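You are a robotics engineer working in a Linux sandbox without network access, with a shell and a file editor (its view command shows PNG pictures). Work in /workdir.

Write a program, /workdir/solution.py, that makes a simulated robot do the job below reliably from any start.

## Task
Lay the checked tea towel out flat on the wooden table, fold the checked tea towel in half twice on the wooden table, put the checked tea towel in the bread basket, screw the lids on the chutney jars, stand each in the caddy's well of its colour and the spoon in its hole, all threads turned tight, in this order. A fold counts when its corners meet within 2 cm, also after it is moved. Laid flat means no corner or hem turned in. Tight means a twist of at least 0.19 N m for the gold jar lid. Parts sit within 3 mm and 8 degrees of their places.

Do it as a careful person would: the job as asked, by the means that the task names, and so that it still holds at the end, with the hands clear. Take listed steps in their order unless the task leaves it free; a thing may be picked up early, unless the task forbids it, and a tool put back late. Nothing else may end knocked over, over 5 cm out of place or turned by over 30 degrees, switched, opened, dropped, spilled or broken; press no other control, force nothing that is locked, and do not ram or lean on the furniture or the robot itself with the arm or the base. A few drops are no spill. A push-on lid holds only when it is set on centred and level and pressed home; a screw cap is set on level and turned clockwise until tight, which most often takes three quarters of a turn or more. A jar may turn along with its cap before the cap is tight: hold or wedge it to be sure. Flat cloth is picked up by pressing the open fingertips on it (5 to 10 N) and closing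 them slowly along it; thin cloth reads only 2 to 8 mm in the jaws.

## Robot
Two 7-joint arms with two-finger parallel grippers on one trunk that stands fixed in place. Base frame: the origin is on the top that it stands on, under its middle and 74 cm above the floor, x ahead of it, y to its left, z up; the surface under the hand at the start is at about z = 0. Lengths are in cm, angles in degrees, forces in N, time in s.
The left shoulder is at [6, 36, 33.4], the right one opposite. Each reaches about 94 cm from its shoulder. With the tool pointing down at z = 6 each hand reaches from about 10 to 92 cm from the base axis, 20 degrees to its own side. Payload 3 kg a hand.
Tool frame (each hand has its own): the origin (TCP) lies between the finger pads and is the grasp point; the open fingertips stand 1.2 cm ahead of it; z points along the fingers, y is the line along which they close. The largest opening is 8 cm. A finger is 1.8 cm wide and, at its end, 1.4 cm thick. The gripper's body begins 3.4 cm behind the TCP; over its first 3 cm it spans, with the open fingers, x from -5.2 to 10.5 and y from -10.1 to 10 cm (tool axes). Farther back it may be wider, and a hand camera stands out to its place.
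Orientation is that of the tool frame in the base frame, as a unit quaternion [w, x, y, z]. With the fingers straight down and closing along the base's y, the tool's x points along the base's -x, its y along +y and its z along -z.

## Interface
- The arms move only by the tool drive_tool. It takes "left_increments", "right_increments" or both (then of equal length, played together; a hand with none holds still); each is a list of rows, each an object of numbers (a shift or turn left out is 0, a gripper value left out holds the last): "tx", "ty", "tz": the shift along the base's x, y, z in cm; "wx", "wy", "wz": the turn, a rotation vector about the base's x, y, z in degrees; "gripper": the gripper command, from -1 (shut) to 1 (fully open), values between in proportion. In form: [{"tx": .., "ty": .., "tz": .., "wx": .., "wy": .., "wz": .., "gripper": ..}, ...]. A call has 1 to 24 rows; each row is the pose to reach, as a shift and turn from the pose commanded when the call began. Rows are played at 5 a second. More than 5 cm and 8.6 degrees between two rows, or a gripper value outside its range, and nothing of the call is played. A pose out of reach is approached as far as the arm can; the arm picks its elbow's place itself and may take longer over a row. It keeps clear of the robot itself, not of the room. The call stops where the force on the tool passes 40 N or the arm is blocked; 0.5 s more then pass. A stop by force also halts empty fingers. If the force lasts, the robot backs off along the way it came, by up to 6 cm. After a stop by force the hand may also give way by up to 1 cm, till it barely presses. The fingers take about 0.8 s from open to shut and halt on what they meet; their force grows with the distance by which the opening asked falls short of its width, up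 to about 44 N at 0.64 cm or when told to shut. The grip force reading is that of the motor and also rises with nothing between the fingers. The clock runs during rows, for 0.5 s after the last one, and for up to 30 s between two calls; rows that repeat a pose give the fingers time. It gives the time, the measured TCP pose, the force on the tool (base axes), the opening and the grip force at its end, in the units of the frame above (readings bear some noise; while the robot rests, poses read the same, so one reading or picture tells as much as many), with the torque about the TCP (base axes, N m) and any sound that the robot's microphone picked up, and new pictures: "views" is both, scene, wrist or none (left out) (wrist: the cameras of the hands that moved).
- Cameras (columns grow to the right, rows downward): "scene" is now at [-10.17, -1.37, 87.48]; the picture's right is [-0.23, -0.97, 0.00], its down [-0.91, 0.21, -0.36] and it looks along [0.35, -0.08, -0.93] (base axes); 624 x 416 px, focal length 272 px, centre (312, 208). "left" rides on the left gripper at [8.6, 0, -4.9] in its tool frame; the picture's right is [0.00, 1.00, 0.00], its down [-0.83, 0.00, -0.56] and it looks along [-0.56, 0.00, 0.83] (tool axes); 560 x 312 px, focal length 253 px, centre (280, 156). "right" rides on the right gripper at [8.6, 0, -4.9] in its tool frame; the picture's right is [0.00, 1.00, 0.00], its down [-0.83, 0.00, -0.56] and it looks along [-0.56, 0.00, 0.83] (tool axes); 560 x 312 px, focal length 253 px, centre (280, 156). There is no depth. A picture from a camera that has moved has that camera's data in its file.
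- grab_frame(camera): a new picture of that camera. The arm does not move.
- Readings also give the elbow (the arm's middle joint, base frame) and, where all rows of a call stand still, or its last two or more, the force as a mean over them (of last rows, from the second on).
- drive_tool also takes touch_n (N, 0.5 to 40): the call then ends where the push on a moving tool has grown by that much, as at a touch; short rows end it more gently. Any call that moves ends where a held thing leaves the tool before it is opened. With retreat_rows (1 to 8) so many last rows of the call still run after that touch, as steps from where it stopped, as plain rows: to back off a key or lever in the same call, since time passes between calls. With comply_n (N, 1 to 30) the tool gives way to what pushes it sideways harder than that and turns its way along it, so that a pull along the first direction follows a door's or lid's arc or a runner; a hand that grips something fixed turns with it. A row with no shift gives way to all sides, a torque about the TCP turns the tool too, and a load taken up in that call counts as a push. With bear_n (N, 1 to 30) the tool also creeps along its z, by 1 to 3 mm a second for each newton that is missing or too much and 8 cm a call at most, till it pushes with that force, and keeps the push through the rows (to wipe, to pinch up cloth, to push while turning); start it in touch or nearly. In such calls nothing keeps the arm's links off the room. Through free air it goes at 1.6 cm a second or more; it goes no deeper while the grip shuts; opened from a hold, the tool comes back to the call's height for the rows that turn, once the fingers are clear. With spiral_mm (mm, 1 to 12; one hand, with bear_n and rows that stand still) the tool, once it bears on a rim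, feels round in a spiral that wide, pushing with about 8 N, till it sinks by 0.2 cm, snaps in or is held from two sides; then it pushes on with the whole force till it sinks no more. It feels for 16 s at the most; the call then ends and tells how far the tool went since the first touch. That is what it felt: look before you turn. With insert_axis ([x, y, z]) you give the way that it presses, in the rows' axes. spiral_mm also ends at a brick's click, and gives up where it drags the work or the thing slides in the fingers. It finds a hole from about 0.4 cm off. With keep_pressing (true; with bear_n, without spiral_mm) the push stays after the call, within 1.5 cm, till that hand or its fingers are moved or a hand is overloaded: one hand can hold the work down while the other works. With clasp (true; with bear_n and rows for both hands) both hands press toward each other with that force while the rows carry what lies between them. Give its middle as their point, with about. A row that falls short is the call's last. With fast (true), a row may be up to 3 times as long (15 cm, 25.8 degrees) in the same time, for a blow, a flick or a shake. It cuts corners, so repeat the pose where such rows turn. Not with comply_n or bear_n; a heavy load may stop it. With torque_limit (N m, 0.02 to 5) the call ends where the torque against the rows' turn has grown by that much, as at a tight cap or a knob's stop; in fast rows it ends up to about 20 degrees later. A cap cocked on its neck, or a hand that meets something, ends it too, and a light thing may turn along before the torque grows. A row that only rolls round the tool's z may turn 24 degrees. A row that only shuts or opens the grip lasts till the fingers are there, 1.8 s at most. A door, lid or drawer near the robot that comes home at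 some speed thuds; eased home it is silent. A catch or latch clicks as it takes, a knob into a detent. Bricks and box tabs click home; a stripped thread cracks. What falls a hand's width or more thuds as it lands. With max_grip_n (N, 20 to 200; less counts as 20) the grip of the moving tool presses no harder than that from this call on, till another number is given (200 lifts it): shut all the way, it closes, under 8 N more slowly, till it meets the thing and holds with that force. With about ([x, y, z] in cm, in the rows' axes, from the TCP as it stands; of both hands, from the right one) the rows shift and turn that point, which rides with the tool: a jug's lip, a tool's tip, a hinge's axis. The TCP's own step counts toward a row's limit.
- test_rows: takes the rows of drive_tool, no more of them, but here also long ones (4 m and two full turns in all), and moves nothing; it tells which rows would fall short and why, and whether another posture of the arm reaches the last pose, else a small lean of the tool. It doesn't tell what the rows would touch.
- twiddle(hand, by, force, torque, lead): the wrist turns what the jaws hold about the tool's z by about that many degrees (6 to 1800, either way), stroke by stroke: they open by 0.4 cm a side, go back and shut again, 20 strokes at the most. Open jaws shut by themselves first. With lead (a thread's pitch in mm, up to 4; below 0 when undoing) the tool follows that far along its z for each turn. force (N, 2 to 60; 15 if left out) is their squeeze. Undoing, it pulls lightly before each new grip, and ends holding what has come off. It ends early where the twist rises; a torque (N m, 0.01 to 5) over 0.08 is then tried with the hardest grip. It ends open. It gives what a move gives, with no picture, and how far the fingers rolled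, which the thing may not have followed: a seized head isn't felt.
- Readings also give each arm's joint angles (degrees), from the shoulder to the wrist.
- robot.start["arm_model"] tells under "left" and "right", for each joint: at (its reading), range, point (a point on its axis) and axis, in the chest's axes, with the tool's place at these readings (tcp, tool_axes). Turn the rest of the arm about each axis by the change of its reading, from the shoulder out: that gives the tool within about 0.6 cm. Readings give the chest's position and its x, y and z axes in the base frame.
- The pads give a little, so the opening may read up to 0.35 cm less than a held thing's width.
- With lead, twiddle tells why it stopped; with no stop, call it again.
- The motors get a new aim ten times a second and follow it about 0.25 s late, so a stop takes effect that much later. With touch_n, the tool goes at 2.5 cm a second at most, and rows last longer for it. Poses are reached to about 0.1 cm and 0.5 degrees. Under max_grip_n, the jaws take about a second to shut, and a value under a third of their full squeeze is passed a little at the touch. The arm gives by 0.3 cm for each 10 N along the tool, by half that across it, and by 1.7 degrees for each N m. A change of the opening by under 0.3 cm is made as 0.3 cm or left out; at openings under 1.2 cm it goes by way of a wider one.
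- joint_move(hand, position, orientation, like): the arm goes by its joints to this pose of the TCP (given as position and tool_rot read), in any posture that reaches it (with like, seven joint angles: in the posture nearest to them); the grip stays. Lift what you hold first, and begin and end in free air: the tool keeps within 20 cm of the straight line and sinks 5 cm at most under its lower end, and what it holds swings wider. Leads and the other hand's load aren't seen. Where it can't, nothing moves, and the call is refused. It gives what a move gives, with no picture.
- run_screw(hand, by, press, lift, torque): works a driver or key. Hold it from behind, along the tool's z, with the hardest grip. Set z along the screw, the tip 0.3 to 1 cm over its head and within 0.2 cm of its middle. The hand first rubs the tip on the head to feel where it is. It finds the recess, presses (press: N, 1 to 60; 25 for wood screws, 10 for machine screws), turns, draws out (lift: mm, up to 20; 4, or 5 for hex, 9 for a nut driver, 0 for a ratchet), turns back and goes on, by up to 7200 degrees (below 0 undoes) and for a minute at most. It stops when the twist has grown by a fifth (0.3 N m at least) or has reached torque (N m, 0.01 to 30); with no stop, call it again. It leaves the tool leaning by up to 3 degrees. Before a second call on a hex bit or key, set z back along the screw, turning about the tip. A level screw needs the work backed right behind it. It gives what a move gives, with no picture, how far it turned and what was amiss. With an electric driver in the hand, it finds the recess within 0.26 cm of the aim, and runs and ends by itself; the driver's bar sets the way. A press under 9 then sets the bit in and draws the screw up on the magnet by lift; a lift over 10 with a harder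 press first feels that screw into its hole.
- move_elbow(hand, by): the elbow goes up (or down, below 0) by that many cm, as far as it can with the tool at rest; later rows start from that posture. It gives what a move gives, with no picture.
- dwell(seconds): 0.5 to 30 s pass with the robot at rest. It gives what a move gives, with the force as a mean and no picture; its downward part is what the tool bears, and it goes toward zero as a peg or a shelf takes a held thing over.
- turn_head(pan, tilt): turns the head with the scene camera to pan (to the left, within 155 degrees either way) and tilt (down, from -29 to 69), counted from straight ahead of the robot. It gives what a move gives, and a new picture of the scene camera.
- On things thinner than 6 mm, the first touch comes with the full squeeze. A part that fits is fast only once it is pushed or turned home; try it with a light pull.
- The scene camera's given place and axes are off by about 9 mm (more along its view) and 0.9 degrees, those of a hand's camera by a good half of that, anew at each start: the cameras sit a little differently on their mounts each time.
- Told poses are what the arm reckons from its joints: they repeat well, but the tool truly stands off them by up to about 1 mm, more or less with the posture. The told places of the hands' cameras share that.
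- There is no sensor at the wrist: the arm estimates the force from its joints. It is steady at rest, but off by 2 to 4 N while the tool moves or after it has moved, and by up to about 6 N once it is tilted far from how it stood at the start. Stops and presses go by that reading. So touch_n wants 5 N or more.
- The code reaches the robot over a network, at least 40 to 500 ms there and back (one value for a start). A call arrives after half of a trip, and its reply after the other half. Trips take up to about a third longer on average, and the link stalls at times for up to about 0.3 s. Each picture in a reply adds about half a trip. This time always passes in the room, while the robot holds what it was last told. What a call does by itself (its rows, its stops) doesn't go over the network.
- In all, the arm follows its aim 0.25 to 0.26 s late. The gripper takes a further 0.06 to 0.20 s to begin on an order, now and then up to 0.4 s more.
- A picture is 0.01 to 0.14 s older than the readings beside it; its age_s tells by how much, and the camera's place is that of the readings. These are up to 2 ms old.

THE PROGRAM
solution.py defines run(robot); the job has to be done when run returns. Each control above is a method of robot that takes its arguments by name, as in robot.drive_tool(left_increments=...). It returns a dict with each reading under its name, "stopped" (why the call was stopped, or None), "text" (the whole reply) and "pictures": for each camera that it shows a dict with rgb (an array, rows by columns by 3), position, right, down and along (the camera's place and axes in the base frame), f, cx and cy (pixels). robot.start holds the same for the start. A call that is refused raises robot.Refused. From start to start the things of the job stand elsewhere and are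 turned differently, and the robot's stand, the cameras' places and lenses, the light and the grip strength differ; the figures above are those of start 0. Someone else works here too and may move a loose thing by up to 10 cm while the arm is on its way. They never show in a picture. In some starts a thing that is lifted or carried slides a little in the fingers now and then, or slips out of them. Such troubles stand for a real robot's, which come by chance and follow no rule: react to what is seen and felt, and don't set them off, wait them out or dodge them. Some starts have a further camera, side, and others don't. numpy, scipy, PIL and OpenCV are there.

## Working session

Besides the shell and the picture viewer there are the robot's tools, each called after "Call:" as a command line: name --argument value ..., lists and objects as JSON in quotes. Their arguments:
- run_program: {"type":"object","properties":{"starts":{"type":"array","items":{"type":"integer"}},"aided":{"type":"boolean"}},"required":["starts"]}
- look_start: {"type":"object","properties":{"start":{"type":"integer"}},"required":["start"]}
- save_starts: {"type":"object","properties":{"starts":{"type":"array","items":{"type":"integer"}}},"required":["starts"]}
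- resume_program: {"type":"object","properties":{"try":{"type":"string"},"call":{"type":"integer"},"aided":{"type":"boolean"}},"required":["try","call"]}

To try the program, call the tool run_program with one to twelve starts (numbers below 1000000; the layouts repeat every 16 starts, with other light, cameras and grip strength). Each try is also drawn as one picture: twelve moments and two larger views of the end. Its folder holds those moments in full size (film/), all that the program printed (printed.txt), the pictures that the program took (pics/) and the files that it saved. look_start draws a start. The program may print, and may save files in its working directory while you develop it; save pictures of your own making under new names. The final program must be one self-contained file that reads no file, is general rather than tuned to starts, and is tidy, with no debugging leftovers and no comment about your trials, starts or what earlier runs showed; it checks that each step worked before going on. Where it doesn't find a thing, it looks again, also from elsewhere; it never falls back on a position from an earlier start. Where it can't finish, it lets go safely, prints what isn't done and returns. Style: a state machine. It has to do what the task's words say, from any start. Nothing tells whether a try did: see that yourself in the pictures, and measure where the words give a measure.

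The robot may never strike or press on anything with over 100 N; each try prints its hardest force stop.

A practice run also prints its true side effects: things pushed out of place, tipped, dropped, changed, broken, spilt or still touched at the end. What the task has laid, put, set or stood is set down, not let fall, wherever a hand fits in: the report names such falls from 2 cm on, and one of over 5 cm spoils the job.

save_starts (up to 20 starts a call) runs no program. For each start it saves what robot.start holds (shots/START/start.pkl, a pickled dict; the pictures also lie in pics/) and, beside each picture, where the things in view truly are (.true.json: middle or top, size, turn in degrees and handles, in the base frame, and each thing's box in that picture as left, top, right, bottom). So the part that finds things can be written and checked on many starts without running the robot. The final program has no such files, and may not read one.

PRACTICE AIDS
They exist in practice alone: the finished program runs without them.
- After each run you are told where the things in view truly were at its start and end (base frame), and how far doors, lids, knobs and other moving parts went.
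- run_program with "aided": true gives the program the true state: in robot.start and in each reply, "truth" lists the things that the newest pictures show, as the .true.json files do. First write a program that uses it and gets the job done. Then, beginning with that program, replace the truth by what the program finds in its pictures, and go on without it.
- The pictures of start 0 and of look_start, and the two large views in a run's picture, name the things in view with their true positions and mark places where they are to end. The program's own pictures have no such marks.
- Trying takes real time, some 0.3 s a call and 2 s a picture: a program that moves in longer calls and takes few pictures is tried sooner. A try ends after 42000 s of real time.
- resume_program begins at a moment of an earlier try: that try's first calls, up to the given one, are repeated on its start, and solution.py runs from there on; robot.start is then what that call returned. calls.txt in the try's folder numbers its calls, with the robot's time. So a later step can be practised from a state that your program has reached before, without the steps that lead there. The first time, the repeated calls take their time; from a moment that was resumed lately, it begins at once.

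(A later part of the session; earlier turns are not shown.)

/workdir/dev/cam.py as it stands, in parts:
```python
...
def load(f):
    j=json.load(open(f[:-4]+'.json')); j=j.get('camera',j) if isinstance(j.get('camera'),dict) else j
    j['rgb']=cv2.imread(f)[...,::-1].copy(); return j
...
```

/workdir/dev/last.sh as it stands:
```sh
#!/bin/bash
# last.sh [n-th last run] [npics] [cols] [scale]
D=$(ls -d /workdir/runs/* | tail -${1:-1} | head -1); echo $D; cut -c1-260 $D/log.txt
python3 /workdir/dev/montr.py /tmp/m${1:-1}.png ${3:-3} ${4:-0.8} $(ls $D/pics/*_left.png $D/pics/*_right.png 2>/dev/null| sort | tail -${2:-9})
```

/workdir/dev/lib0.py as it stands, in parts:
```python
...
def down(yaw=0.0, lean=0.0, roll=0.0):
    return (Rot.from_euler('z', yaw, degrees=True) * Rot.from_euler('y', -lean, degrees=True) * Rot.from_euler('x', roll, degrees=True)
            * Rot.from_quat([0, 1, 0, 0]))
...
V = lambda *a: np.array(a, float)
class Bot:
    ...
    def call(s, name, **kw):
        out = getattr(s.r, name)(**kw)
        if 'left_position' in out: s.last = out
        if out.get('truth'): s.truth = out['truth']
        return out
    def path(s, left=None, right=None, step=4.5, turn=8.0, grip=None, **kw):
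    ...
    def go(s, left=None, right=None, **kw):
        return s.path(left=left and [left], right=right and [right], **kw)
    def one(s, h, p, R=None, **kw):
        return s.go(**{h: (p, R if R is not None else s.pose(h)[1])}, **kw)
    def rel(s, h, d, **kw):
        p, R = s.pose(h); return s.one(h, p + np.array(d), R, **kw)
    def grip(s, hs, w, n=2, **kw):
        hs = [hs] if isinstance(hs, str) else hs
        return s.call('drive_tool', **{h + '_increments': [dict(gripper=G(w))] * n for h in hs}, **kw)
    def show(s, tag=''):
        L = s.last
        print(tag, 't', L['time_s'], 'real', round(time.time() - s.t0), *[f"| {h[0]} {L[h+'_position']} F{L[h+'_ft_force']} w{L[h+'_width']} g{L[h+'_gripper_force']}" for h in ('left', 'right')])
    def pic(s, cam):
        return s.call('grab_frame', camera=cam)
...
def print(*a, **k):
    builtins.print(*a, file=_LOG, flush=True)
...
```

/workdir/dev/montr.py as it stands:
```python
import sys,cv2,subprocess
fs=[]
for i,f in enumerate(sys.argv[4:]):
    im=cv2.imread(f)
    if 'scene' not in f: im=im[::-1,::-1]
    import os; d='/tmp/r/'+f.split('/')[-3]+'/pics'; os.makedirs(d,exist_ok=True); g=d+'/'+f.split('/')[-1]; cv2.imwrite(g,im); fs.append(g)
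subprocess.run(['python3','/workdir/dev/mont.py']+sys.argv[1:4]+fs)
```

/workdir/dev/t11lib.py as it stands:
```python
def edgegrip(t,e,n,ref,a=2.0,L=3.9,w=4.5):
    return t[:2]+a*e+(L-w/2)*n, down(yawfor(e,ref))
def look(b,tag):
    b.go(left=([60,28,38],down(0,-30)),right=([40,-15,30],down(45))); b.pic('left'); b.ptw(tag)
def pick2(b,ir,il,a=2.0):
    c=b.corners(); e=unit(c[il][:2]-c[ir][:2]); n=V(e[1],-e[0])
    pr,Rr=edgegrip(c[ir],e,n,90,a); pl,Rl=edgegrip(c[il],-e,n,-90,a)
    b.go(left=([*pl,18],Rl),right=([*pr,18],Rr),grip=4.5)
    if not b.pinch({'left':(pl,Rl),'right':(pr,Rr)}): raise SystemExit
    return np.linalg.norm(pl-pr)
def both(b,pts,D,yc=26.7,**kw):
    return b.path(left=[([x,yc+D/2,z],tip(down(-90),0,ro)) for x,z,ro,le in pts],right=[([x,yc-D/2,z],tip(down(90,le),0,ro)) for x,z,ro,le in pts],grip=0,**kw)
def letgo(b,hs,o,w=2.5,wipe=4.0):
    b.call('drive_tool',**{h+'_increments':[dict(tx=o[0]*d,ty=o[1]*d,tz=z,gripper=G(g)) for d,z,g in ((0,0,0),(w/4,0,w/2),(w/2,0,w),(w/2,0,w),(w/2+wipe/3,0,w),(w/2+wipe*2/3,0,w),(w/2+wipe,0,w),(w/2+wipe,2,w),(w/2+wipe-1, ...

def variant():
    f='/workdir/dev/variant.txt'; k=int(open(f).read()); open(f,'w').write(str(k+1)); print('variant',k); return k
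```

Call:
resume_program --try "runs/016_start9" --call 43 --aided true

```text
start 9: the program ran to its end; ended at 116 s after 11 calls; force stops 0; side effects: none; picture: runs/033_start9/film.png
truly, at the start (base frame, cm): checked tea towel middle [22.6, -24.2, 1.8], its own corners [[19.6, -16.6, 0.1], [14.1, -22.2, 2.0], [29.0, -35.4, 0.3], [36.9, -20.6, 0.1]], 31% lying open; wooden table top [36.9, -26.2, 0.0], turned -90.0 degrees; wooden caddy middle [20.8, 2.0, 1.2], turned -101.0 degrees; cilantro chutney jar middle [31.1, 17.5, 3.0], turned -90.0 degrees; tomato chutney jar middle [23.3, 17.5, 3.0], turned -90.0 degrees; chutney spoon middle [19.4, 14.3, 6.3], turned -90.0 degrees; gold jar lid middle [15.5, 17.5, 1.1], turned -90.0 degrees; gold jar lid middle [7.7, 17.5, 1.1], turned -90.0 degrees; leaflet middle [63.1, -25.7, 13.3], turned -81.0 degrees; bread basket middle [21.0, -57.7, 2.0], turned -86.0 degrees
truly, at the end (base frame, cm): checked tea towel middle [59.8, 26.4, 0.1], its own corners [[75.1, 6.4, 0.7], [44.1, 7.2, 0.1], [44.3, 46.1, 0.2], [75.7, 46.0, 0.6]], 100% lying open; wooden table top [36.9, -26.2, 0.0], turned -90.0 degrees; wooden caddy middle [20.8, 2.0, 1.2], turned -101.0 degrees; cilantro chutney jar middle [31.1, 17.5, 3.0], turned -90.0 degrees; tomato chutney jar middle [23.3, 17.5, 3.0], turned -90.0 degrees; chutney spoon middle [19.4, 14.3, 6.3], turned -90.0 degrees; gold jar lid middle [15.5, 17.5, 1.1], turned -90.0 degrees; gold jar lid middle [7.7, 17.5, 1.1], turned -90.0 degrees; leaflet middle [64.2, -26.6, 13.3], turned -83.0 degrees
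```

```bash
cd /workdir; dev/last.sh 1 2 2 1.25
```

```text
/workdir/runs/033_start9
variant 0
 towel {'centre': [56.1, 26.6, 0.1], 'top_z': 1.6, 'own_corners': [[71.1, 6.4, 0.7], [42.5, 7.7, 0.1], [40.7, 46.5, 0.1], [72.2, 46.0, 0.6]], 'lies_open': 0.99}
press t 109.8 real 6 | l [69.45, 26.17, 1.59] F[-2.1, -0.4, 5.4] w7.99 g0.0 | r [40.03, -15.02, 29.99] F[0.1, 0.1, 1.1] w2.45 g0.0
drag t 111.0 real 9 | l [71.43, 26.21, 1.57] F[-4.4, -0.7, 12.9] w7.99 g0.1 | r [40.03, -15.02, 30.0] F[0.1, 0.1, 1.0] w2.45 g0.1
 towel {'centre': [57.8, 26.4, 0.1], 'top_z': 1.2, 'own_corners': [[73.1, 6.4, 0.7], [42.4, 7.2, 0.1], [42.2, 46.1, 0.2], [73.6, 46.0, 0.6]], 'lies_open': 1.0}
drag t 112.4 real 13 | l [73.51, 26.19, 1.55] F[-4.9, 0.4, 17.0] w7.99 g0.1 | r [40.02, -15.02, 30.0] F[0.1, 0.2, 1.0] w2.45 g0.1
 towel {'centre': [59.9, 26.4, 0.1], 'top_z': 0.9, 'own_corners': [[75.1, 6.4, 0.7], [44.1, 7.2, 0.1], [44.3, 46.1, 0.2], [75.7, 46.0, 0.5]], 'lies_open': 1.0}
SHORT left 0.96 [51.2, 46.3, -44.5, 106.9, 52.8, 32.2, -23.9]
after towel {'centre': [59.8, 26.4, 0.1], 'top_z': 0.9, 'own_corners': [[75.1, 6.4, 0.7], [44.1, 7.2, 0.1], [44.3, 46.1, 0.2], [75.7, 46.0, 0.6]], 'lies_open': 1.0}
```

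View /tmp/m1.png

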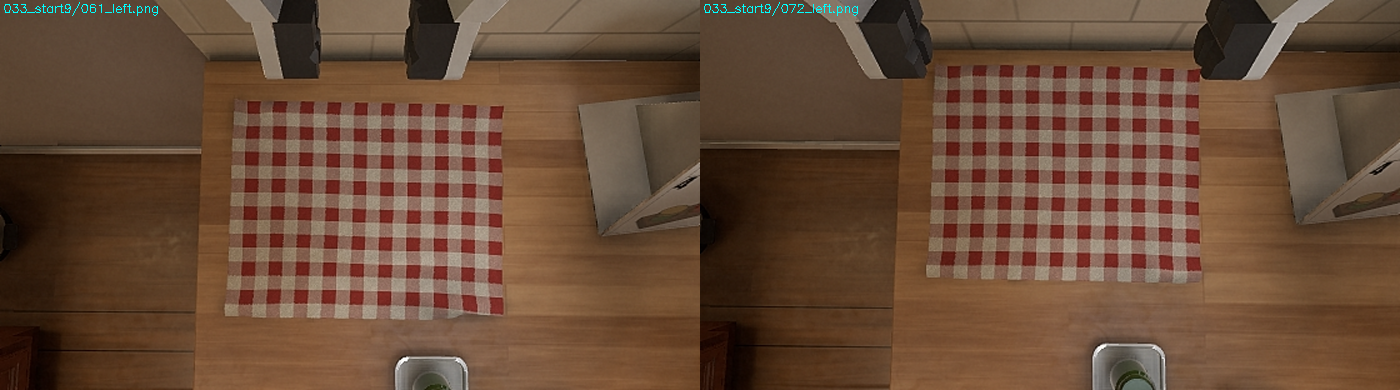

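```bash
cd /workdir
python3 - <<'E'
import json,glob
for s in range(16):
    f=sorted(glob.glob(f'/workdir/shots/{s}/**/*scene*.true.json',recursive=True))[0]
    t=json.load(open(f)); t=t if isinstance(t,list) else t['things']
    print(s,' | '.join(f"{x['name'].split()[-2 if 'jar' in x['name'] and 'lid' not in x['name'] and 0 else -1][:5]} {(x.get('centre') or x.get('top'))[:2]} {x.get('yaw','')}" for x in t if 'towel' not in x['name']))
E
cat > dev/t21.py <<'E'
def run(robot):
    b=Bot(robot); b.go(left=([50,36,35],down(0)))
    T={}
    for t in b.truth: T.setdefault(t['name'],[]).append(t)
    sp=V(*T['chutney spoon'][0]['centre']); ca=V(*T['wooden caddy'][0]['centre'])
    b.path(right=[([42,-20,30],down(0)),([30,10,26],down(90,-20))],views='wrist')
    b.one('right',[sp[0],sp[1]+5,18],down(90,-30),views='wrist'); b.show(); print(b.last['right_joint angles'])
    b.one('right',[sp[0]-8,sp[1]+5,17],down(90,-30),views='wrist'); b.show(); print(b.last['right_joint angles'])
    b.one('right',[sp[0],sp[1]-1,17],down(90,20),views='wrist'); b.show()
    b.one('right',[ca[0],ca[1]-2,8],down(90,10),views='wrist'); b.show()
    b.one('right',[ca[0],ca[1]+3,12],down(90,-25),views='wrist'); b.show()
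    print(b.truth)
E
cat dev/lib0.py dev/t11lib.py dev/t21.py > solution.py
```

```text
0 table [36.9, -26.2] -90.0 | caddy [22.1, 2.3] -101.0 | jar [30.8, 18.6] -85.0 | jar [23.0, 18.0] -85.0 | spoon [19.4, 14.4] -85.0 | lid [15.2, 17.3] -85.0 | lid [7.4, 16.6] -85.0 | baske [20.7, -56.4] -77.0 | leafl [64.6, -24.0] -90.0
1 table [36.9, -26.2] -90.0 | caddy [23.9, 1.7] -74.0 | jar [30.9, 18.0] -93.0 | jar [23.2, 18.5] -93.0 | spoon [19.1, 15.5] -93.0 | lid [15.4, 18.9] -93.0 | lid [7.6, 19.4] -93.0 | leafl [63.5, -19.4] -84.0 | baske [16.4, -58.5] -92.0
2 table [36.9, -26.2] -90.0 | baske [21.6, -57.0] -86.0 | caddy [20.5, 4.9] -80.0 | jar [31.1, 20.7] -82.0 | jar [23.4, 19.6] -82.0 | spoon [19.9, 15.9] -82.0 | lid [15.6, 18.5] -82.0 | lid [7.9, 17.4] -82.0 | leafl [62.4, -21.5] -91.0 | baske [21.6, -57.0] -86.0
3 table [36.9, -26.2] -90.0 | caddy [20.5, 2.7] -87.0 | jar [31.0, 18.0] -86.0 | jar [23.2, 17.5] -86.0 | spoon [19.5, 14.1] -86.0 | lid [15.4, 17.0] -86.0 | lid [7.7, 16.5] -86.0 | leafl [65.6, -25.3] -88.0 | baske [21.6, -57.3] -91.0
4 table [36.9, -26.2] -90.0 | baske [20.5, -56.4] -84.0 | caddy [23.6, 2.9] -89.0 | jar [30.8, 17.1] -97.0 | jar [23.0, 18.1] -97.0 | spoon [18.8, 15.4] -97.0 | lid [15.3, 19.1] -97.0 | lid [7.6, 20.1] -97.0 | leafl [64.7, -18.5] -90.0 | baske [20.5, -56.4] -84.0
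5 table [36.9, -26.2] -90.0 | caddy [19.7, 2.0] -118.0 | jar [31.1, 17.5] -90.0 | jar [23.3, 17.5] -90.0 | spoon [19.4, 14.3] -90.0 | lid [15.5, 17.5] -90.0 | lid [7.7, 17.5] -90.0 | leafl [63.0, -19.5] -85.0 | baske [17.9, -57.8] -83.0
6 table [36.9, -26.2] -90.0 | baske [22.2, -57.5] -87.0 | caddy [20.6, 4.2] -80.0 | jar [31.3, 18.7] -92.0 | jar [23.5, 18.9] -92.0 | spoon [19.5, 15.8] -92.0 | lid [15.7, 19.1] -92.0 | lid [7.9, 19.3] -92.0 | leafl [63.0, -21.8] -87.0 | baske [22.2, -57.5] -87.0
7 table [36.9, -26.2] -90.0 | baske [18.5, -58.3] -86.0 | caddy [18.1, 4.0] -104.0 | jar [30.9, 20.2] -84.0 | jar [23.2, 19.4] -84.0 | spoon [19.6, 15.8] -84.0 | lid [15.4, 18.5] -84.0 | lid [7.7, 17.6] -84.0 | leafl [64.2, -19.4] -94.0 | baske [18.5, -58.3] -86.0
8 table [36.9, -26.2] -90.0 | baske [20.0, -59.3] -90.0 | caddy [23.3, 1.8] -78.0 | jar [31.3, 21.7] -84.0 | jar [23.5, 20.9] -84.0 | spoon [19.9, 17.3] -84.0 | lid [15.7, 20.1] -84.0 | lid [8.0, 19.3] -84.0 | leafl [65.6, -23.4] -94.0 | baske [20.0, -59.3] -90.0
9 table [36.9, -26.2] -90.0 | caddy [20.8, 2.0] -101.0 | jar [31.1, 17.5] -90.0 | jar [23.3, 17.5] -90.0 | spoon [19.4, 14.3] -90.0 | lid [15.5, 17.5] -90.0 | lid [7.7, 17.5] -90.0 | leafl [63.1, -25.7] -81.0 | baske [21.0, -57.7] -86.0
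10 table [36.9, -26.2] -90.0 | caddy [24.1, 3.7] -100.0 | jar [31.3, 16.7] -95.0 | jar [23.5, 17.3] -95.0 | spoon [19.3, 14.5] -95.0 | lid [15.7, 18.0] -95.0 | lid [8.0, 18.6] -95.0 | leafl [66.2, -22.7] -88.0 | baske [21.6, -58.2] -94.0
11 table [36.9, -26.2] -90.0 | caddy [23.4, 5.2] -102.0 | jar [31.3, 18.0] -89.0 | jar [23.5, 18.0] -89.0 | spoon [19.6, 14.7] -89.0 | lid [15.7, 17.9] -89.0 | lid [7.9, 17.8] -89.0 | leafl [65.8, -23.5] -91.0 | baske [20.9, -57.5] -90.0
12 table [36.9, -26.2] -90.0 | caddy [22.7, 3.1] -76.0 | jar [31.1, 17.5] -90.0 | jar [23.3, 17.5] -90.0 | spoon [19.4, 14.3] -90.0 | lid [15.5, 17.5] -90.0 | lid [7.7, 17.5] -90.0 | leafl [65.8, -21.2] -92.0 | baske [22.8, -56.3] -83.0 | dish [19.4, 17.5] -90.0
13 table [36.9, -26.2] -90.0 | baske [20.9, -58.8] -92.0 | caddy [21.2, 2.3] -99.0 | jar [30.9, 23.8] -78.0 | jar [23.3, 22.2] -78.0 | spoon [20.2, 18.2] -78.0 | lid [15.7, 20.6] -78.0 | lid [8.0, 18.9] -78.0 | leafl [62.4, -24.8] -96.0 | baske [20.9, -58.8] -92.0
14 table [36.9, -26.2] -90.0 | caddy [21.1, 2.8] -120.0 | jar [31.3, 21.0] -84.0 | jar [23.6, 20.3] -84.0 | spoon [20.0, 16.7] -84.0 | lid [15.8, 19.5] -84.0 | lid [8.0, 18.7] -84.0 | leafl [65.0, -21.6] -87.0 | baske [19.6, -56.9] -84.0
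15 table [36.9, -26.2] -90.0 | caddy [20.0, 4.3] -101.0 | jar [31.1, 17.5] -90.0 | jar [23.3, 17.5] -90.0 | spoon [19.4, 14.3] -90.0 | lid [15.5, 17.5] -90.0 | lid [7.7, 17.5] -90.0 | leafl [63.1, -20.4] -88.0 | baske [20.7, -57.3] -81.0
```

Call:
run_program --starts '[9]' --aided true

```text
start 9: the program ran to its end; ended at 17 s after 7 calls; force stops 0; side effects: none; picture: runs/034_start9/film.png
truly, at the start (base frame, cm): checked tea towel middle [22.6, -24.2, 1.8], its own corners [[19.6, -16.6, 0.1], [14.1, -22.2, 2.0], [29.0, -35.4, 0.3], [36.9, -20.6, 0.1]], 31% lying open; wooden table top [36.9, -26.2, 0.0], turned -90.0 degrees; wooden caddy middle [20.8, 2.0, 1.2], turned -101.0 degrees; cilantro chutney jar middle [31.1, 17.5, 3.0], turned -90.0 degrees; tomato chutney jar middle [23.3, 17.5, 3.0], turned -90.0 degrees; chutney spoon middle [19.4, 14.3, 6.3], turned -90.0 degrees; gold jar lid middle [15.5, 17.5, 1.1], turned -90.0 degrees; gold jar lid middle [7.7, 17.5, 1.1], turned -90.0 degrees; leaflet middle [63.1, -25.7, 13.3], turned -81.0 degrees; bread basket middle [21.0, -57.7, 2.0], turned -86.0 degrees
truly, at the end (base frame, cm): checked tea towel middle [22.6, -24.2, 1.8], its own corners [[19.6, -16.6, 0.1], [14.1, -22.2, 2.0], [29.0, -35.4, 0.3], [36.9, -20.6, 0.1]], 31% lying open; wooden table top [36.9, -26.2, 0.0], turned -90.0 degrees; wooden caddy middle [20.8, 2.0, 1.2], turned -101.0 degrees; tomato chutney jar middle [23.3, 17.5, 3.0], turned -90.0 degrees; chutney spoon middle [19.4, 14.3, 6.3], turned -90.0 degrees; gold jar lid middle [15.5, 17.5, 1.1], turned -90.0 degrees; gold jar lid middle [7.7, 17.5, 1.1], turned -90.0 degrees; narrow dish middle [19.4, 17.5, 1.3], turned -90.0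 degrees
```

```bash
cd /workdir; dev/last.sh 1 6 2 1.3
```

```text
/workdir/runs/034_start9
 t 9.9 real 9 | l [49.99, 35.96, 35.0] F[0.1, -0.7, 0.6] w7.99 g0.1 | r [19.37, 19.29, 18.15] F[1.6, -0.7, 0.3] w7.99 g0.2
[42.2, 40.4, 45.2, 93.5, -28.5, 89.5, 6.1]
SHORT right 4.99 [33.5, 50.7, 61.8, 93.9, -39.4, 94.6, 16.3]
 t 12.0 real 11 | l [49.99, 35.97, 35.0] F[0.3, -0.5, 0.6] w7.99 g0.1 | r [16.35, 19.27, 17.63] F[0.1, 0.3, 1.0] w7.99 g0.1
[33.5, 50.7, 61.8, 93.9, -39.4, 94.6, 16.3]
 t 14.1 real 13 | l [49.99, 35.97, 35.0] F[0.7, -0.6, 0.6] w7.99 g0.0 | r [19.35, 13.35, 17.05] F[-0.1, 0.0, 0.0] w7.99 g0.1
 t 15.6 real 14 | l [49.99, 35.96, 35.01] F[0.7, -0.6, 0.5] w7.99 g0.0 | r [20.87, -0.06, 7.91] F[0.6, 0.2, 0.7] w7.99 g0.0
 t 17.3 real 16 | l [49.99, 35.97, 35.01] F[0.1, -0.5, 0.9] w7.99 g0.1 | r [20.73, 4.99, 12.04] F[0.4, -0.2, -1.0] w7.99 g0.0
[{'name': 'checked tea towel', 'centre': [22.6, -24.2, 1.8], 'corners': [[16.7, -30.6, 1.6], [27.2, -39.4, 1.0], [36.9, -20.6, 0.1], [18.7, -11.8, 0.1]], 'top_z': 6.3, 'own_corners': [[19.6, -16.6, 0.1], [14.1, -22.2, 2.0], [29.0, -35.4, 0.3], [36.9, -20.6, 0.
```

View /tmp/m1.png

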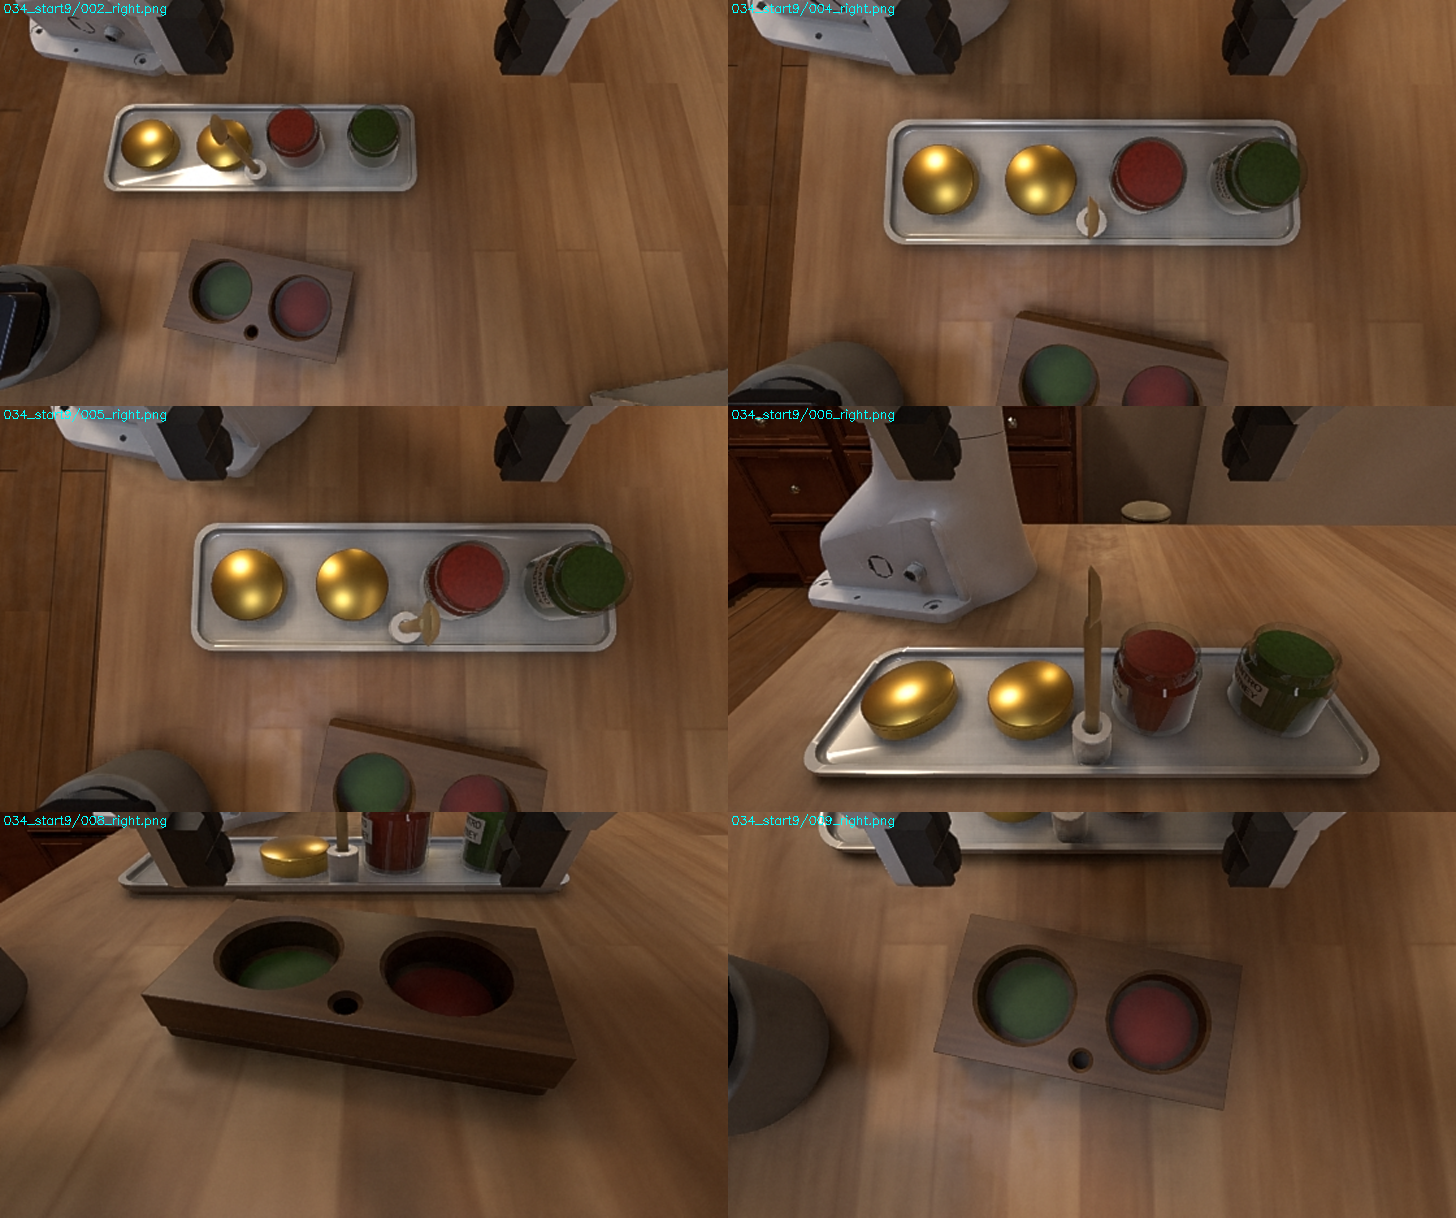

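```bash
cd /workdir; cat > dev/t22.py <<'E'
def things(b):
    T={}
    for t in b.truth: T.setdefault(t['name'],[]).append(t)
    return T
def st(b,h,tag):
    L=b.last; print(tag,'t',L['time_s'],L[h+'_position'],'F',L[h+'_ft_force'],'T',L[h+'_torque'],'w',L[h+'_width'],'g',L[h+'_gripper_force'],'j',L[h+'_joint angles'],L['stopped'])
def tr(b):
    print([(t['name'][:8],t.get('centre'),t.get('yaw'),t.get('tilt'),{k:t[k] for k in t if k not in('name','centre','yaw','tilt','box','size','foot_top_z')}) for t in b.truth if any(w in t['name'] for w in('jar','spoon','dish'))])
def run(robot):
    b=Bot(robot); T=things(b)
    sp=V(*T['chutney spoon'][0]['centre']); ya=T['chutney spoon'][0]['yaw']
    H=down(ya,-40); ax=H.apply([0,0,1]); g=V(sp[0],sp[1],8.3)
    b.path(left=[([40,5,30],down(-45,-20)),(g-ax*5+V(0,0,8),H),(g-ax*5,H)],grip=3,views='wrist'); st(b,'left','pre')
    b.one('left',g,H,step=1.5,views='wrist'); b.grip('left',0,n=1,max_grip_n=25,views='wrist'); st(b,'left','spoon')
    b.rel('left',[0,0,4],step=1); b.path(left=[(g+V(0,0,14),H),([45,25,30],H),([45,45,30],down(-90,-40))],views='wrist'); st(b,'left','away')
    lid=V(*min((t['centre'] for t in T['gold jar lid']),key=lambda c:-c[0])); jar=V(*T['cilantro chutney jar'][0]['centre'])
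    R=down(45)
    b.path(right=[([40,-20,30],down(0)),([*lid[:2],18],R),([*lid[:2],6],R)],grip=7,views='wrist'); st(b,'right','above')
    b.one('right',[*lid[:2],1.8],R,step=1.5); st(b,'right','down')
    b.grip('right',0,n=1,max_grip_n=30,views='wrist'); st(b,'right','lid')
    R=down(90)
    b.path(right=[([*lid[:2],9],down(45)),([*jar[:2],9],R)],views='wrist'); st(b,'right','over'); tr(b)
    b.one('right',[*jar[:2],5],R,step=.3,touch_n=6,views='wrist'); st(b,'right','touch'); tr(b)
    for k in range(3):
        o=b.call('twiddle',hand='right',by=240,force=25,torque=0.3,lead=3); print(o['text'][:900]); st(b,'right','tw'); b.pic('right'); tr(b)
    b.rel('right',[0,0,8],views='wrist'); tr(b)
E
cat dev/lib0.py dev/t11lib.py dev/t22.py > solution.py
```

```text
(no output)
```

Call:
run_program --starts '[9]' --aided true

```text
start 9: the program ran to its end; ended at 33 s after 17 calls; force stops 1, the hardest at 68 N; side effects: chutney spoon is still touched; picture: runs/035_start9/film.png
truly, at the start (base frame, cm): checked tea towel middle [22.6, -24.2, 1.8], its own corners [[19.6, -16.6, 0.1], [14.1, -22.2, 2.0], [29.0, -35.4, 0.3], [36.9, -20.6, 0.1]], 31% lying open; wooden table top [36.9, -26.2, 0.0], turned -90.0 degrees; wooden caddy middle [20.8, 2.0, 1.2], turned -101.0 degrees; cilantro chutney jar middle [31.1, 17.5, 3.0], turned -90.0 degrees; tomato chutney jar middle [23.3, 17.5, 3.0], turned -90.0 degrees; chutney spoon middle [19.4, 14.3, 6.3], turned -90.0 degrees; gold jar lid middle [15.5, 17.5, 1.1], turned -90.0 degrees; gold jar lid middle [7.7, 17.5, 1.1], turned -90.0 degrees; leaflet middle [63.1, -25.7, 13.3], turned -81.0 degrees; bread basket middle [21.0, -57.7, 2.0], turned -86.0 degrees
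truly, at the end (base frame, cm): checked tea towel middle [22.6, -24.2, 1.8], its own corners [[19.6, -16.6, 0.1], [14.1, -22.2, 2.0], [29.0, -35.4, 0.3], [36.9, -20.6, 0.1]], 31% lying open; wooden table top [36.9, -26.2, 0.0], turned -90.0 degrees; wooden caddy middle [20.8, 2.0, 1.2], turned -101.0 degrees; cilantro chutney jar middle [31.1, 17.5, 3.0], turned -90.0 degrees; tomato chutney jar middle [23.3, 17.5, 3.0], turned -90.0 degrees; chutney spoon middle [45.0, 45.0, 28.0], turned -90.0 degrees; gold jar lid middle [15.5, 17.5, 1.1], turned -90.0 degrees; gold jar lid middle [7.7, 17.5, 1.1], turned -90.0 degrees; narrow dish middle [19.4, 17.5, 1.3], turned -90.0 degrees
```

```bash
cd /workdir; dev/last.sh 1 12 3 0.8 >/dev/null; cut -c1-700 $(ls -d runs/* | tail -1)/log.txt
```

```text
pre t 3.8 [19.38, 11.09, 12.13] F [1.5, 0.3, 0.0] T [-0.13, 0.39, 0.27] w 3.01 g 0.0 j [46.0, 3.0, 23.3, 151.5, -15.8, 65.2, -8.8] None
spoon t 6.8 [19.37, 14.27, 8.3] F [0.9, -0.2, 0.2] T [-0.02, 0.06, 0.04] w 0.78 g 25.1 j [44.5, 6.3, 21.5, 156.6, -20.3, 56.7, -6.3] None
away t 11.8 [45.02, 45.07, 29.98] F [1.1, 0.1, -1.0] T [0.1, 0.0, 0.05] w 0.78 g 25.1 j [16.8, -22.1, -13.9, 149.2, -50.3, 66.7, -58.8] None
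above t 16.9 [15.31, 17.49, 6.09] F [-0.3, 0.5, 0.8] T [0.0, 0.11, 0.21] w 7.0 g 0.0 j [36.5, 36.1, 40.9, 125.1, -43.7, 34.1, 65.0] None
STOP stopped in row 3 (right hand): the force on the tool passed its limit at 68 N (the readings are from after the stop); the commanded pose is now the me
down t 18.4 [15.55, 17.56, 3.72] F [-0.1, -0.5, 1.5] T [-0.12, 0.04, 0.04] w 7.0 g 0.1 j [40.2, 38.7, 37.0, 123.1, -46.5, 33.9, 67.3] stopped in row 3 (right hand): the force on the tool passed its limit at 68 N (the readings are from after the stop); the commanded pose is now the measured one
lid t 19.9 [15.53, 17.53, 3.71] F [0.0, 0.6, 0.2] T [-0.06, 0.11, 0.01] w 0.0 g 24.0 j [39.9, 38.8, 37.2, 123.2, -46.3, 33.7, 67.0] None
over t 22.2 [31.11, 17.53, 9.05] F [-0.1, 0.0, 0.3] T [-0.14, -0.06, -0.01] w 0.0 g 24.1 j [18.0, 41.8, 48.2, 115.1, -45.3, 44.3, 3.7] None
[('cilantro', [31.1, 17.5, 3.0], -90.0, 0, {}), ('tomato c', [23.3, 17.5, 3.0], -90.0, 0, {}), ('chutney ', [45.0, 45.1, 28.0], -90.0, 0, {}), ('gold jar', [15.5, 17.5, 1.1], -90.0, 0, {}), ('gold jar', [7.7, 17.5, 1.1], -90.0, 0, {}), ('narrow d', [19.4, 17.5, 1.3], -90.0, 0, {})]
STOP stopped in row 10 (right hand): the force on the tool changed by as much as was asked; the commanded pose now lies on the row's line, as far along as 
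touch t 24.9 [31.15, 17.51, 6.85] F [0.6, 0.3, 1.9] T [0.05, 0.23, 0.01] w 0.0 g 24.2 j [19.9, 43.8, 45.6, 114.4, -47.2, 42.5, 5.1] stopped in row 10 (right hand): the force on the tool changed by as much as was asked; the commanded pose now lies on the row's line, as far along as the tool got
[('cilantro', [31.1, 17.5, 3.0], -90.0, 0, {}), ('tomato c', [23.3, 17.5, 3.0], -90.0, 0, {}), ('chutney ', [45.0, 45.1, 28.0], -90.0, 0, {}), ('gold jar', [15.5, 17.5, 1.1], -90.0, 0, {}), ('gold jar', [7.7, 17.5, 1.1], -90.0, 0, {}), ('narrow d', [19.4, 17.5, 1.3], -90.0, 0, {})]
time_s: 27.1
left_position: [45.04, 45.02, 30.0]
left_tool_rot: [-0.243, 0.663, 0.666, 0.241]
left_ft_force: [1.4, 0.2, 0.2]
left_mean force: [1.33, 0.2, 0.1]
left_torque: [-0.05, 0.06, 0.05]
left_width: 0.78
left_gripper_force: 25.0
left_joint angles: [16.8, -22.0, -13.8, 149.2, -50.3, 66.8, -58.6]
left_elbow: [2.31, 39.2, 65.71]
right_position: [31.15, 17.5, 6.85]
right_tool_rot: [-0.001, -0.706, 0.708, -0.001]
right_ft_force: [0.8, -0.4, 1.7]
right_mean force: [0.35, 0.43, 1.73]
right_torque: [0.05, 0.24, 0.02]
right_width: 0.0
right_gripper_force: 23.8
right_joint angles: [19.9, 43.8, 45.6, 114.5, -47.3, 42.5, 5.1]
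right_elbow: [28.49, -21.6, 52.2]
chest position: [-0.0, 0.01, 33.4]
chest axes: [[1.0, 0.0, 0.0], [0.0, 1.0, 0.0], [0.0, 0.0, 1.0]]
head pan, tilt: [-11.6, 68.8]
stops so far: 1, the hardest at 68 N
fingers rolled: 0.0
strokes: 0
stopped: the jaws are shut, and hold nothi
tw t 27.1 [31.15, 17.5, 6.85] F [0.8, -0.4, 1.7] T [0.05, 0.24, 0.02] w 0.0 g 23.8 j [19.9, 43.8, 45.6, 114.5, -47.3, 42.5, 5.1] the jaws are shut, and hold nothing
[('cilantro', [31.1, 17.5, 3.0], -90.0, 0, {}), ('tomato c', [23.3, 17.5, 3.0], -90.0, 0, {}), ('chutney ', [45.0, 45.1, 28.0], -90.0, 0, {}), ('gold jar', [15.5, 17.5, 1.1], -90.0, 0, {}), ('gold jar', [7.7, 17.5, 1.1], -90.0, 0, {}), ('narrow d', [19.4, 17.5, 1.3], -90.0, 0, {})]
time_s: 29.4
left_position: [45.04, 45.02, 30.0]
left_tool_rot: [-0.243, 0.663, 0.666, 0.241]
left_ft_force: [1.4, 0.2, 0.2]
left_mean force: [1.34, 0.22, 0.1]
left_torque: [-0.05, 0.06, 0.05]
left_width: 0.78
left_gripper_force: 25.6
left_joint angles: [16.8, -22.0, -13.8, 149.2, -50.3, 66.8, -58.6]
left_elbow: [2.31, 39.2, 65.71]
right_position: [31.14, 17.51, 6.85]
right_tool_rot: [-0.001, -0.706, 0.708, -0.001]
right_ft_force: [0.8, 0.0, 1.2]
right_mean force: [0.67, -0.1, 1.34]
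right_torque: [0.08, 0.28, 0.02]
right_width: 0.0
right_gripper_force: 24.3
right_joint angles: [19.9, 43.8, 45.6, 114.4, -47.2, 42.5, 5.1]
right_elbow: [28.49, -21.6, 52.2]
chest position: [-0.0, 0.01, 33.4]
chest axes: [[1.0, 0.0, 0.0], [0.0, 1.0, 0.0], [0.0, 0.0, 1.0]]
head pan, tilt: [-11.6, 68.8]
stops so far: 1, the hardest at 68 N
fingers rolled: 0.0
strokes: 0
stopped: the jaws are shut, and hold noth
tw t 29.4 [31.14, 17.51, 6.85] F [0.8, 0.0, 1.2] T [0.08, 0.28, 0.02] w 0.0 g 24.3 j [19.9, 43.8, 45.6, 114.4, -47.2, 42.5, 5.1] the jaws are shut, and hold nothing
[('cilantro', [31.1, 17.5, 3.0], -90.0, 0, {}), ('tomato c', [23.3, 17.5, 3.0], -90.0, 0, {}), ('chutney ', [45.0, 45.1, 28.0], -90.0, 0, {}), ('gold jar', [15.5, 17.5, 1.1], -90.0, 0, {}), ('gold jar', [7.7, 17.5, 1.1], -90.0, 0, {}), ('narrow d', [19.4, 17.5, 1.3], -90.0, 0, {})]
time_s: 31.7
left_position: [45.04, 45.02, 30.0]
left_tool_rot: [-0.243, 0.663, 0.666, 0.241]
left_ft_force: [1.5, 0.2, 0.0]
left_mean force: [1.36, 0.22, 0.1]
left_torque: [-0.05, 0.06, 0.06]
left_width: 0.78
left_gripper_force: 25.2
left_joint angles: [16.8, -22.0, -13.8, 149.2, -50.3, 66.8, -58.6]
left_elbow: [2.31, 39.2, 65.71]
right_position: [31.14, 17.51, 6.85]
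right_tool_rot: [-0.001, -0.706, 0.708, -0.001]
right_ft_force: [0.4, -0.3, 0.7]
right_mean force: [0.37, -0.39, 0.93]
right_torque: [0.06, 0.23, 0.01]
right_width: 0.0
right_gripper_force: 23.8
right_joint angles: [19.9, 43.8, 45.6, 114.4, -47.2, 42.5, 5.1]
right_elbow: [28.49, -21.6, 52.2]
chest position: [-0.0, 0.01, 33.4]
chest axes: [[1.0, 0.0, 0.0], [0.0, 1.0, 0.0], [0.0, 0.0, 1.0]]
head pan, tilt: [-11.6, 68.8]
stops so far: 1, the hardest at 68 N
fingers rolled: 0.0
strokes: 0
stopped: the jaws are shut, and hold no
tw t 31.7 [31.14, 17.51, 6.85] F [0.4, -0.3, 0.7] T [0.06, 0.23, 0.01] w 0.0 g 23.8 j [19.9, 43.8, 45.6, 114.4, -47.2, 42.5, 5.1] the jaws are shut, and hold nothing
[('cilantro', [31.1, 17.5, 3.0], -90.0, 0, {}), ('tomato c', [23.3, 17.5, 3.0], -90.0, 0, {}), ('chutney ', [45.0, 45.1, 28.0], -90.0, 0, {}), ('gold jar', [15.5, 17.5, 1.1], -90.0, 0, {}), ('gold jar', [7.7, 17.5, 1.1], -90.0, 0, {}), ('narrow d', [19.4, 17.5, 1.3], -90.0, 0, {})]
[('cilantro', [31.1, 17.5, 3.0], -90.0, 0, {}), ('tomato c', [23.3, 17.5, 3.0], -90.0, 0, {}), ('chutney ', [45.0, 45.0, 28.0], -90.0, 0, {}), ('gold jar', [15.5, 17.5, 1.1], -90.0, 0, {}), ('gold jar', [7.7, 17.5, 1.1], -90.0, 0, {}), ('narrow d', [19.4, 17.5, 1.3], -90.0, 0, {})]
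```

View /tmp/m1.png

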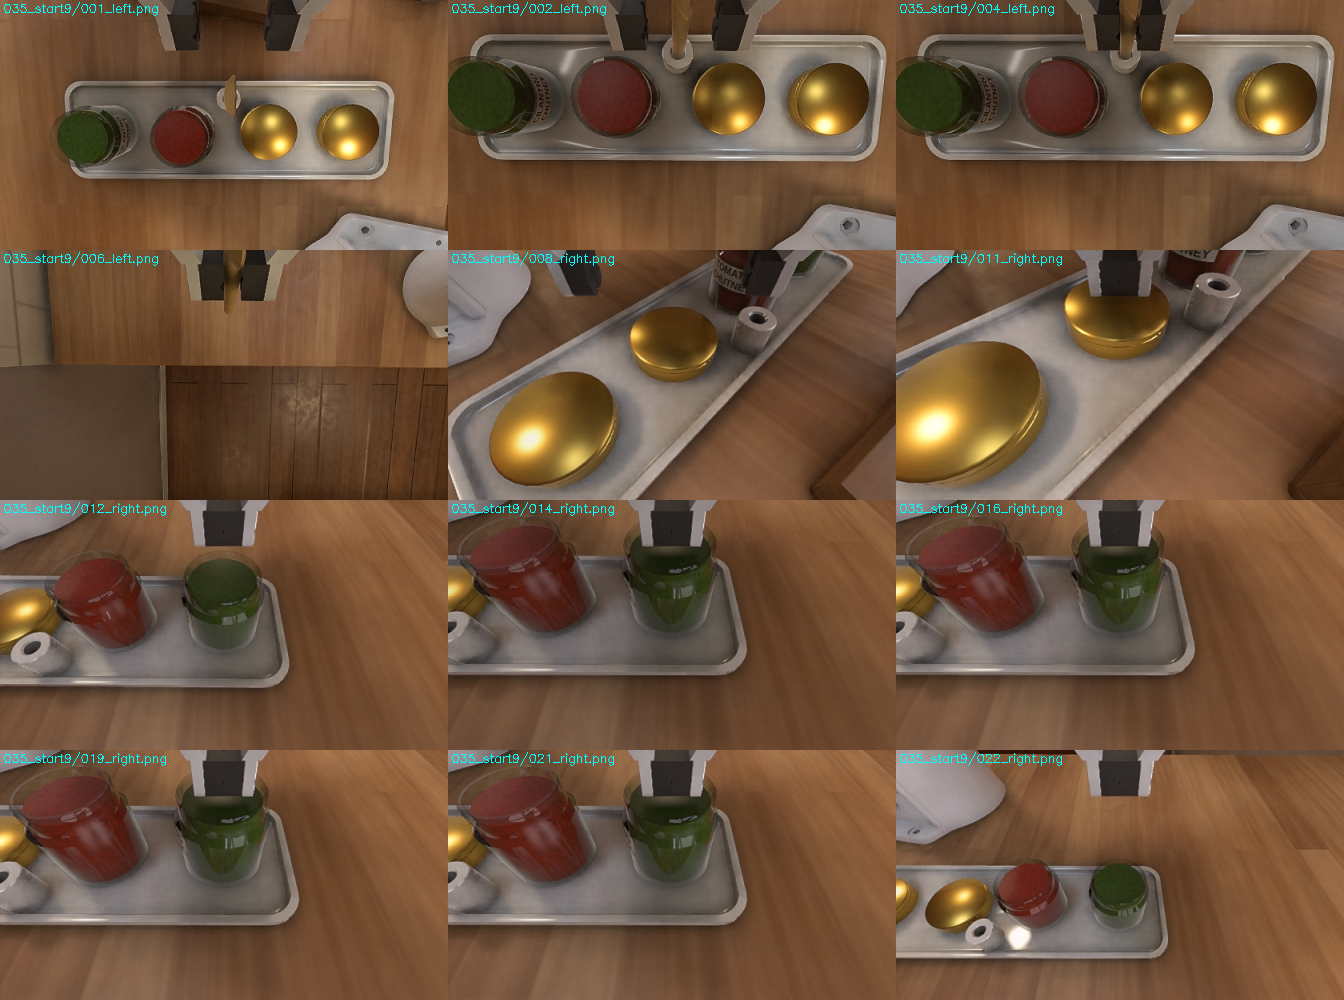

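```bash
cd /workdir; cat runs/035_start9/calls.txt | head -9; python3 - <<'E'
s=open('/workdir/dev/t22.py').read()
a=s.index('def run')
open('/workdir/dev/t22lib.py','w').write(s[:a].replace("print(o['text']","print(o['text']"))
E
cat > dev/t23.py <<'E'
def run(robot):
    b=Bot(robot); b.pic('scene')
    lid=V(15.5,17.5); jar=V(31.1,17.5)
    R=down(150)
    b.path(right=[([40,-20,30],down(0)),([*lid[:2],18],R),([*lid[:2],7.5],R)],grip=6.4,views='wrist'); st(b,'right','above')
    b.one('right',[*lid[:2],2.1],R,step=1,touch_n=6); st(b,'right','down')
    b.grip('right',0,n=1,max_grip_n=30,views='wrist'); st(b,'right','lid')
    R=down(60)
    b.path(right=[([*lid[:2],9],down(150)),([*jar[:2],9],R)],views='wrist'); st(b,'right','over'); tr(b)
    b.one('right',[*jar[:2],5],R,step=.3,touch_n=6,views='wrist'); st(b,'right','touch'); tr(b)
    for k in range(3):
        o=b.call('twiddle',hand='right',by=240,force=25,torque=0.3,lead=3); print(o['text'][o['text'].index('stops so far'):]); st(b,'right','tw'); b.pic('right'); tr(b)
    b.rel('right',[0,0,8],views='wrist'); tr(b)
E
cat dev/lib0.py dev/t11lib.py dev/t22lib.py dev/t23.py > solution.py
```

```text
1 3.8 s drive_tool
2 5.3 s drive_tool
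3 6.8 s drive_tool
4 8.2 s drive_tool
5 11.8 s drive_tool
6 16.9 s drive_tool
7 18.4 s drive_tool
8 19.9 s drive_tool
9 22.2 s drive_tool
```

Call:
resume_program --try "runs/035_start9" --call 5 --aided true

```text
start 9: the program crashed; ended at 49 s after 8 calls; force stops 0; side effects: chutney spoon is still touched; picture: runs/036_start9/film.png
truly, at the start (base frame, cm): checked tea towel middle [22.6, -24.2, 1.8], its own corners [[19.6, -16.6, 0.1], [14.1, -22.2, 2.0], [29.0, -35.4, 0.3], [36.9, -20.6, 0.1]], 31% lying open; wooden table top [36.9, -26.2, 0.0], turned -90.0 degrees; wooden caddy middle [20.8, 2.0, 1.2], turned -101.0 degrees; cilantro chutney jar middle [31.1, 17.5, 3.0], turned -90.0 degrees; tomato chutney jar middle [23.3, 17.5, 3.0], turned -90.0 degrees; chutney spoon middle [19.4, 14.3, 6.3], turned -90.0 degrees; gold jar lid middle [15.5, 17.5, 1.1], turned -90.0 degrees; gold jar lid middle [7.7, 17.5, 1.1], turned -90.0 degrees; leaflet middle [63.1, -25.7, 13.3], turned -81.0 degrees; bread basket middle [21.0, -57.7, 2.0], turned -86.0 degrees
truly, at the end (base frame, cm): checked tea towel middle [22.6, -24.2, 1.8], its own corners [[19.6, -16.6, 0.1], [14.1, -22.2, 2.0], [29.0, -35.4, 0.3], [36.9, -20.6, 0.1]], 31% lying open; wooden caddy middle [20.8, 2.0, 1.2], turned -101.0 degrees; cilantro chutney jar middle [30.9, 17.4, 3.0], turned 33.0 degrees; tomato chutney jar middle [23.3, 17.5, 3.0], turned -90.0 degrees; chutney spoon middle [45.0, 45.1, 28.0], turned -90.0 degrees; gold jar lid middle [30.9, 17.4, 5.6], turned -60.0 degrees; gold jar lid middle [7.7, 17.5, 1.1], turned -90.0 degrees; narrow dish middle [19.4, 17.5, 1.3], turned -90.0 degrees
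Traceback (most recent call last):
  File "solution.py", line 150, in run
    o=b.call('twiddle',hand='right',by=240,force=25,torque=0.3,lead=3); print(o['text'][o['text'].index('stops so far'):]); st(b,'right','tw'); b.pic('right'); tr(b)
                                                                                        ~~~~~~~~~~~~~~~^^^^^^^^^^^^^^^^
ValueError: substring not found
```

```bash
cd /workdir; dev/last.sh 1 9 3 0.8 >/dev/null; cut -c1-400 $(ls -d runs/* | tail -1)/log.txt
```

```text
above t 19.5 [15.38, 17.47, 7.46] F [0.2, 0.9, 0.9] T [0.03, 0.14, 0.06] w 6.4 g 0.1 j [43.6, 30.4, 34.1, 126.7, -32.8, 31.5, -47.4] None
down t 22.4 [15.57, 17.52, 2.09] F [0.1, 0.6, 0.5] T [-0.1, 0.01, 0.12] w 6.38 g 0.0 j [48.2, 37.6, 28.0, 124.0, -38.9, 27.0, -43.2] None
lid t 24.1 [15.56, 17.51, 2.09] F [0.5, 0.9, 0.9] T [-0.09, 0.05, 0.05] w 5.31 g 30.7 j [48.1, 37.7, 28.2, 123.7, -38.5, 27.7, -43.5] None
over t 27.6 [31.13, 17.47, 9.03] F [-0.5, -0.1, 0.3] T [-0.02, 0.02, -0.03] w 5.31 g 30.8 j [47.7, 29.7, 17.0, 118.1, -15.4, 34.1, 15.0] None
[('cilantro', [31.1, 17.5, 3.0], -90.0, 0, {}), ('tomato c', [23.3, 17.5, 3.0], -90.0, 0, {}), ('chutney ', [45.0, 45.1, 28.0], -90.0, 0, {}), ('gold jar', [31.2, 17.5, 8.0], -180.0, 1, {}), ('gold jar', [7.7, 17.5, 1.1], -90.0, 0, {}), ('narrow d', [19.4, 17.5, 1.3], -90.0, 0, {})]
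STOP stopped in row 10 (right hand): the force on the tool changed by as much as was asked; the commanded pose now lies on the row's line, as far along as 
touch t 30.4 [31.05, 17.57, 6.61] F [0.4, -0.2, 0.7] T [0.02, 0.19, -0.07] w 5.31 g 31.2 j [48.7, 32.8, 15.8, 117.3, -16.6, 31.8, 16.5] stopped in row 10 (right hand): the force on the tool changed by as much as was asked; the commanded pose now lies on the row's line, as far along as the tool got
[('cilantro', [31.1, 17.6, 3.0], -90.0, 1, {}), ('tomato c', [23.3, 17.5, 3.0], -90.0, 0, {}), ('chutney ', [45.0, 45.1, 28.0], -90.0, 0, {}), ('gold jar', [31.1, 17.6, 5.6], 180.0, 1, {}), ('gold jar', [7.7, 17.5, 1.1], -90.0, 0, {}), ('narrow d', [19.4, 17.5, 1.3], -90.0, 0, {})]
```

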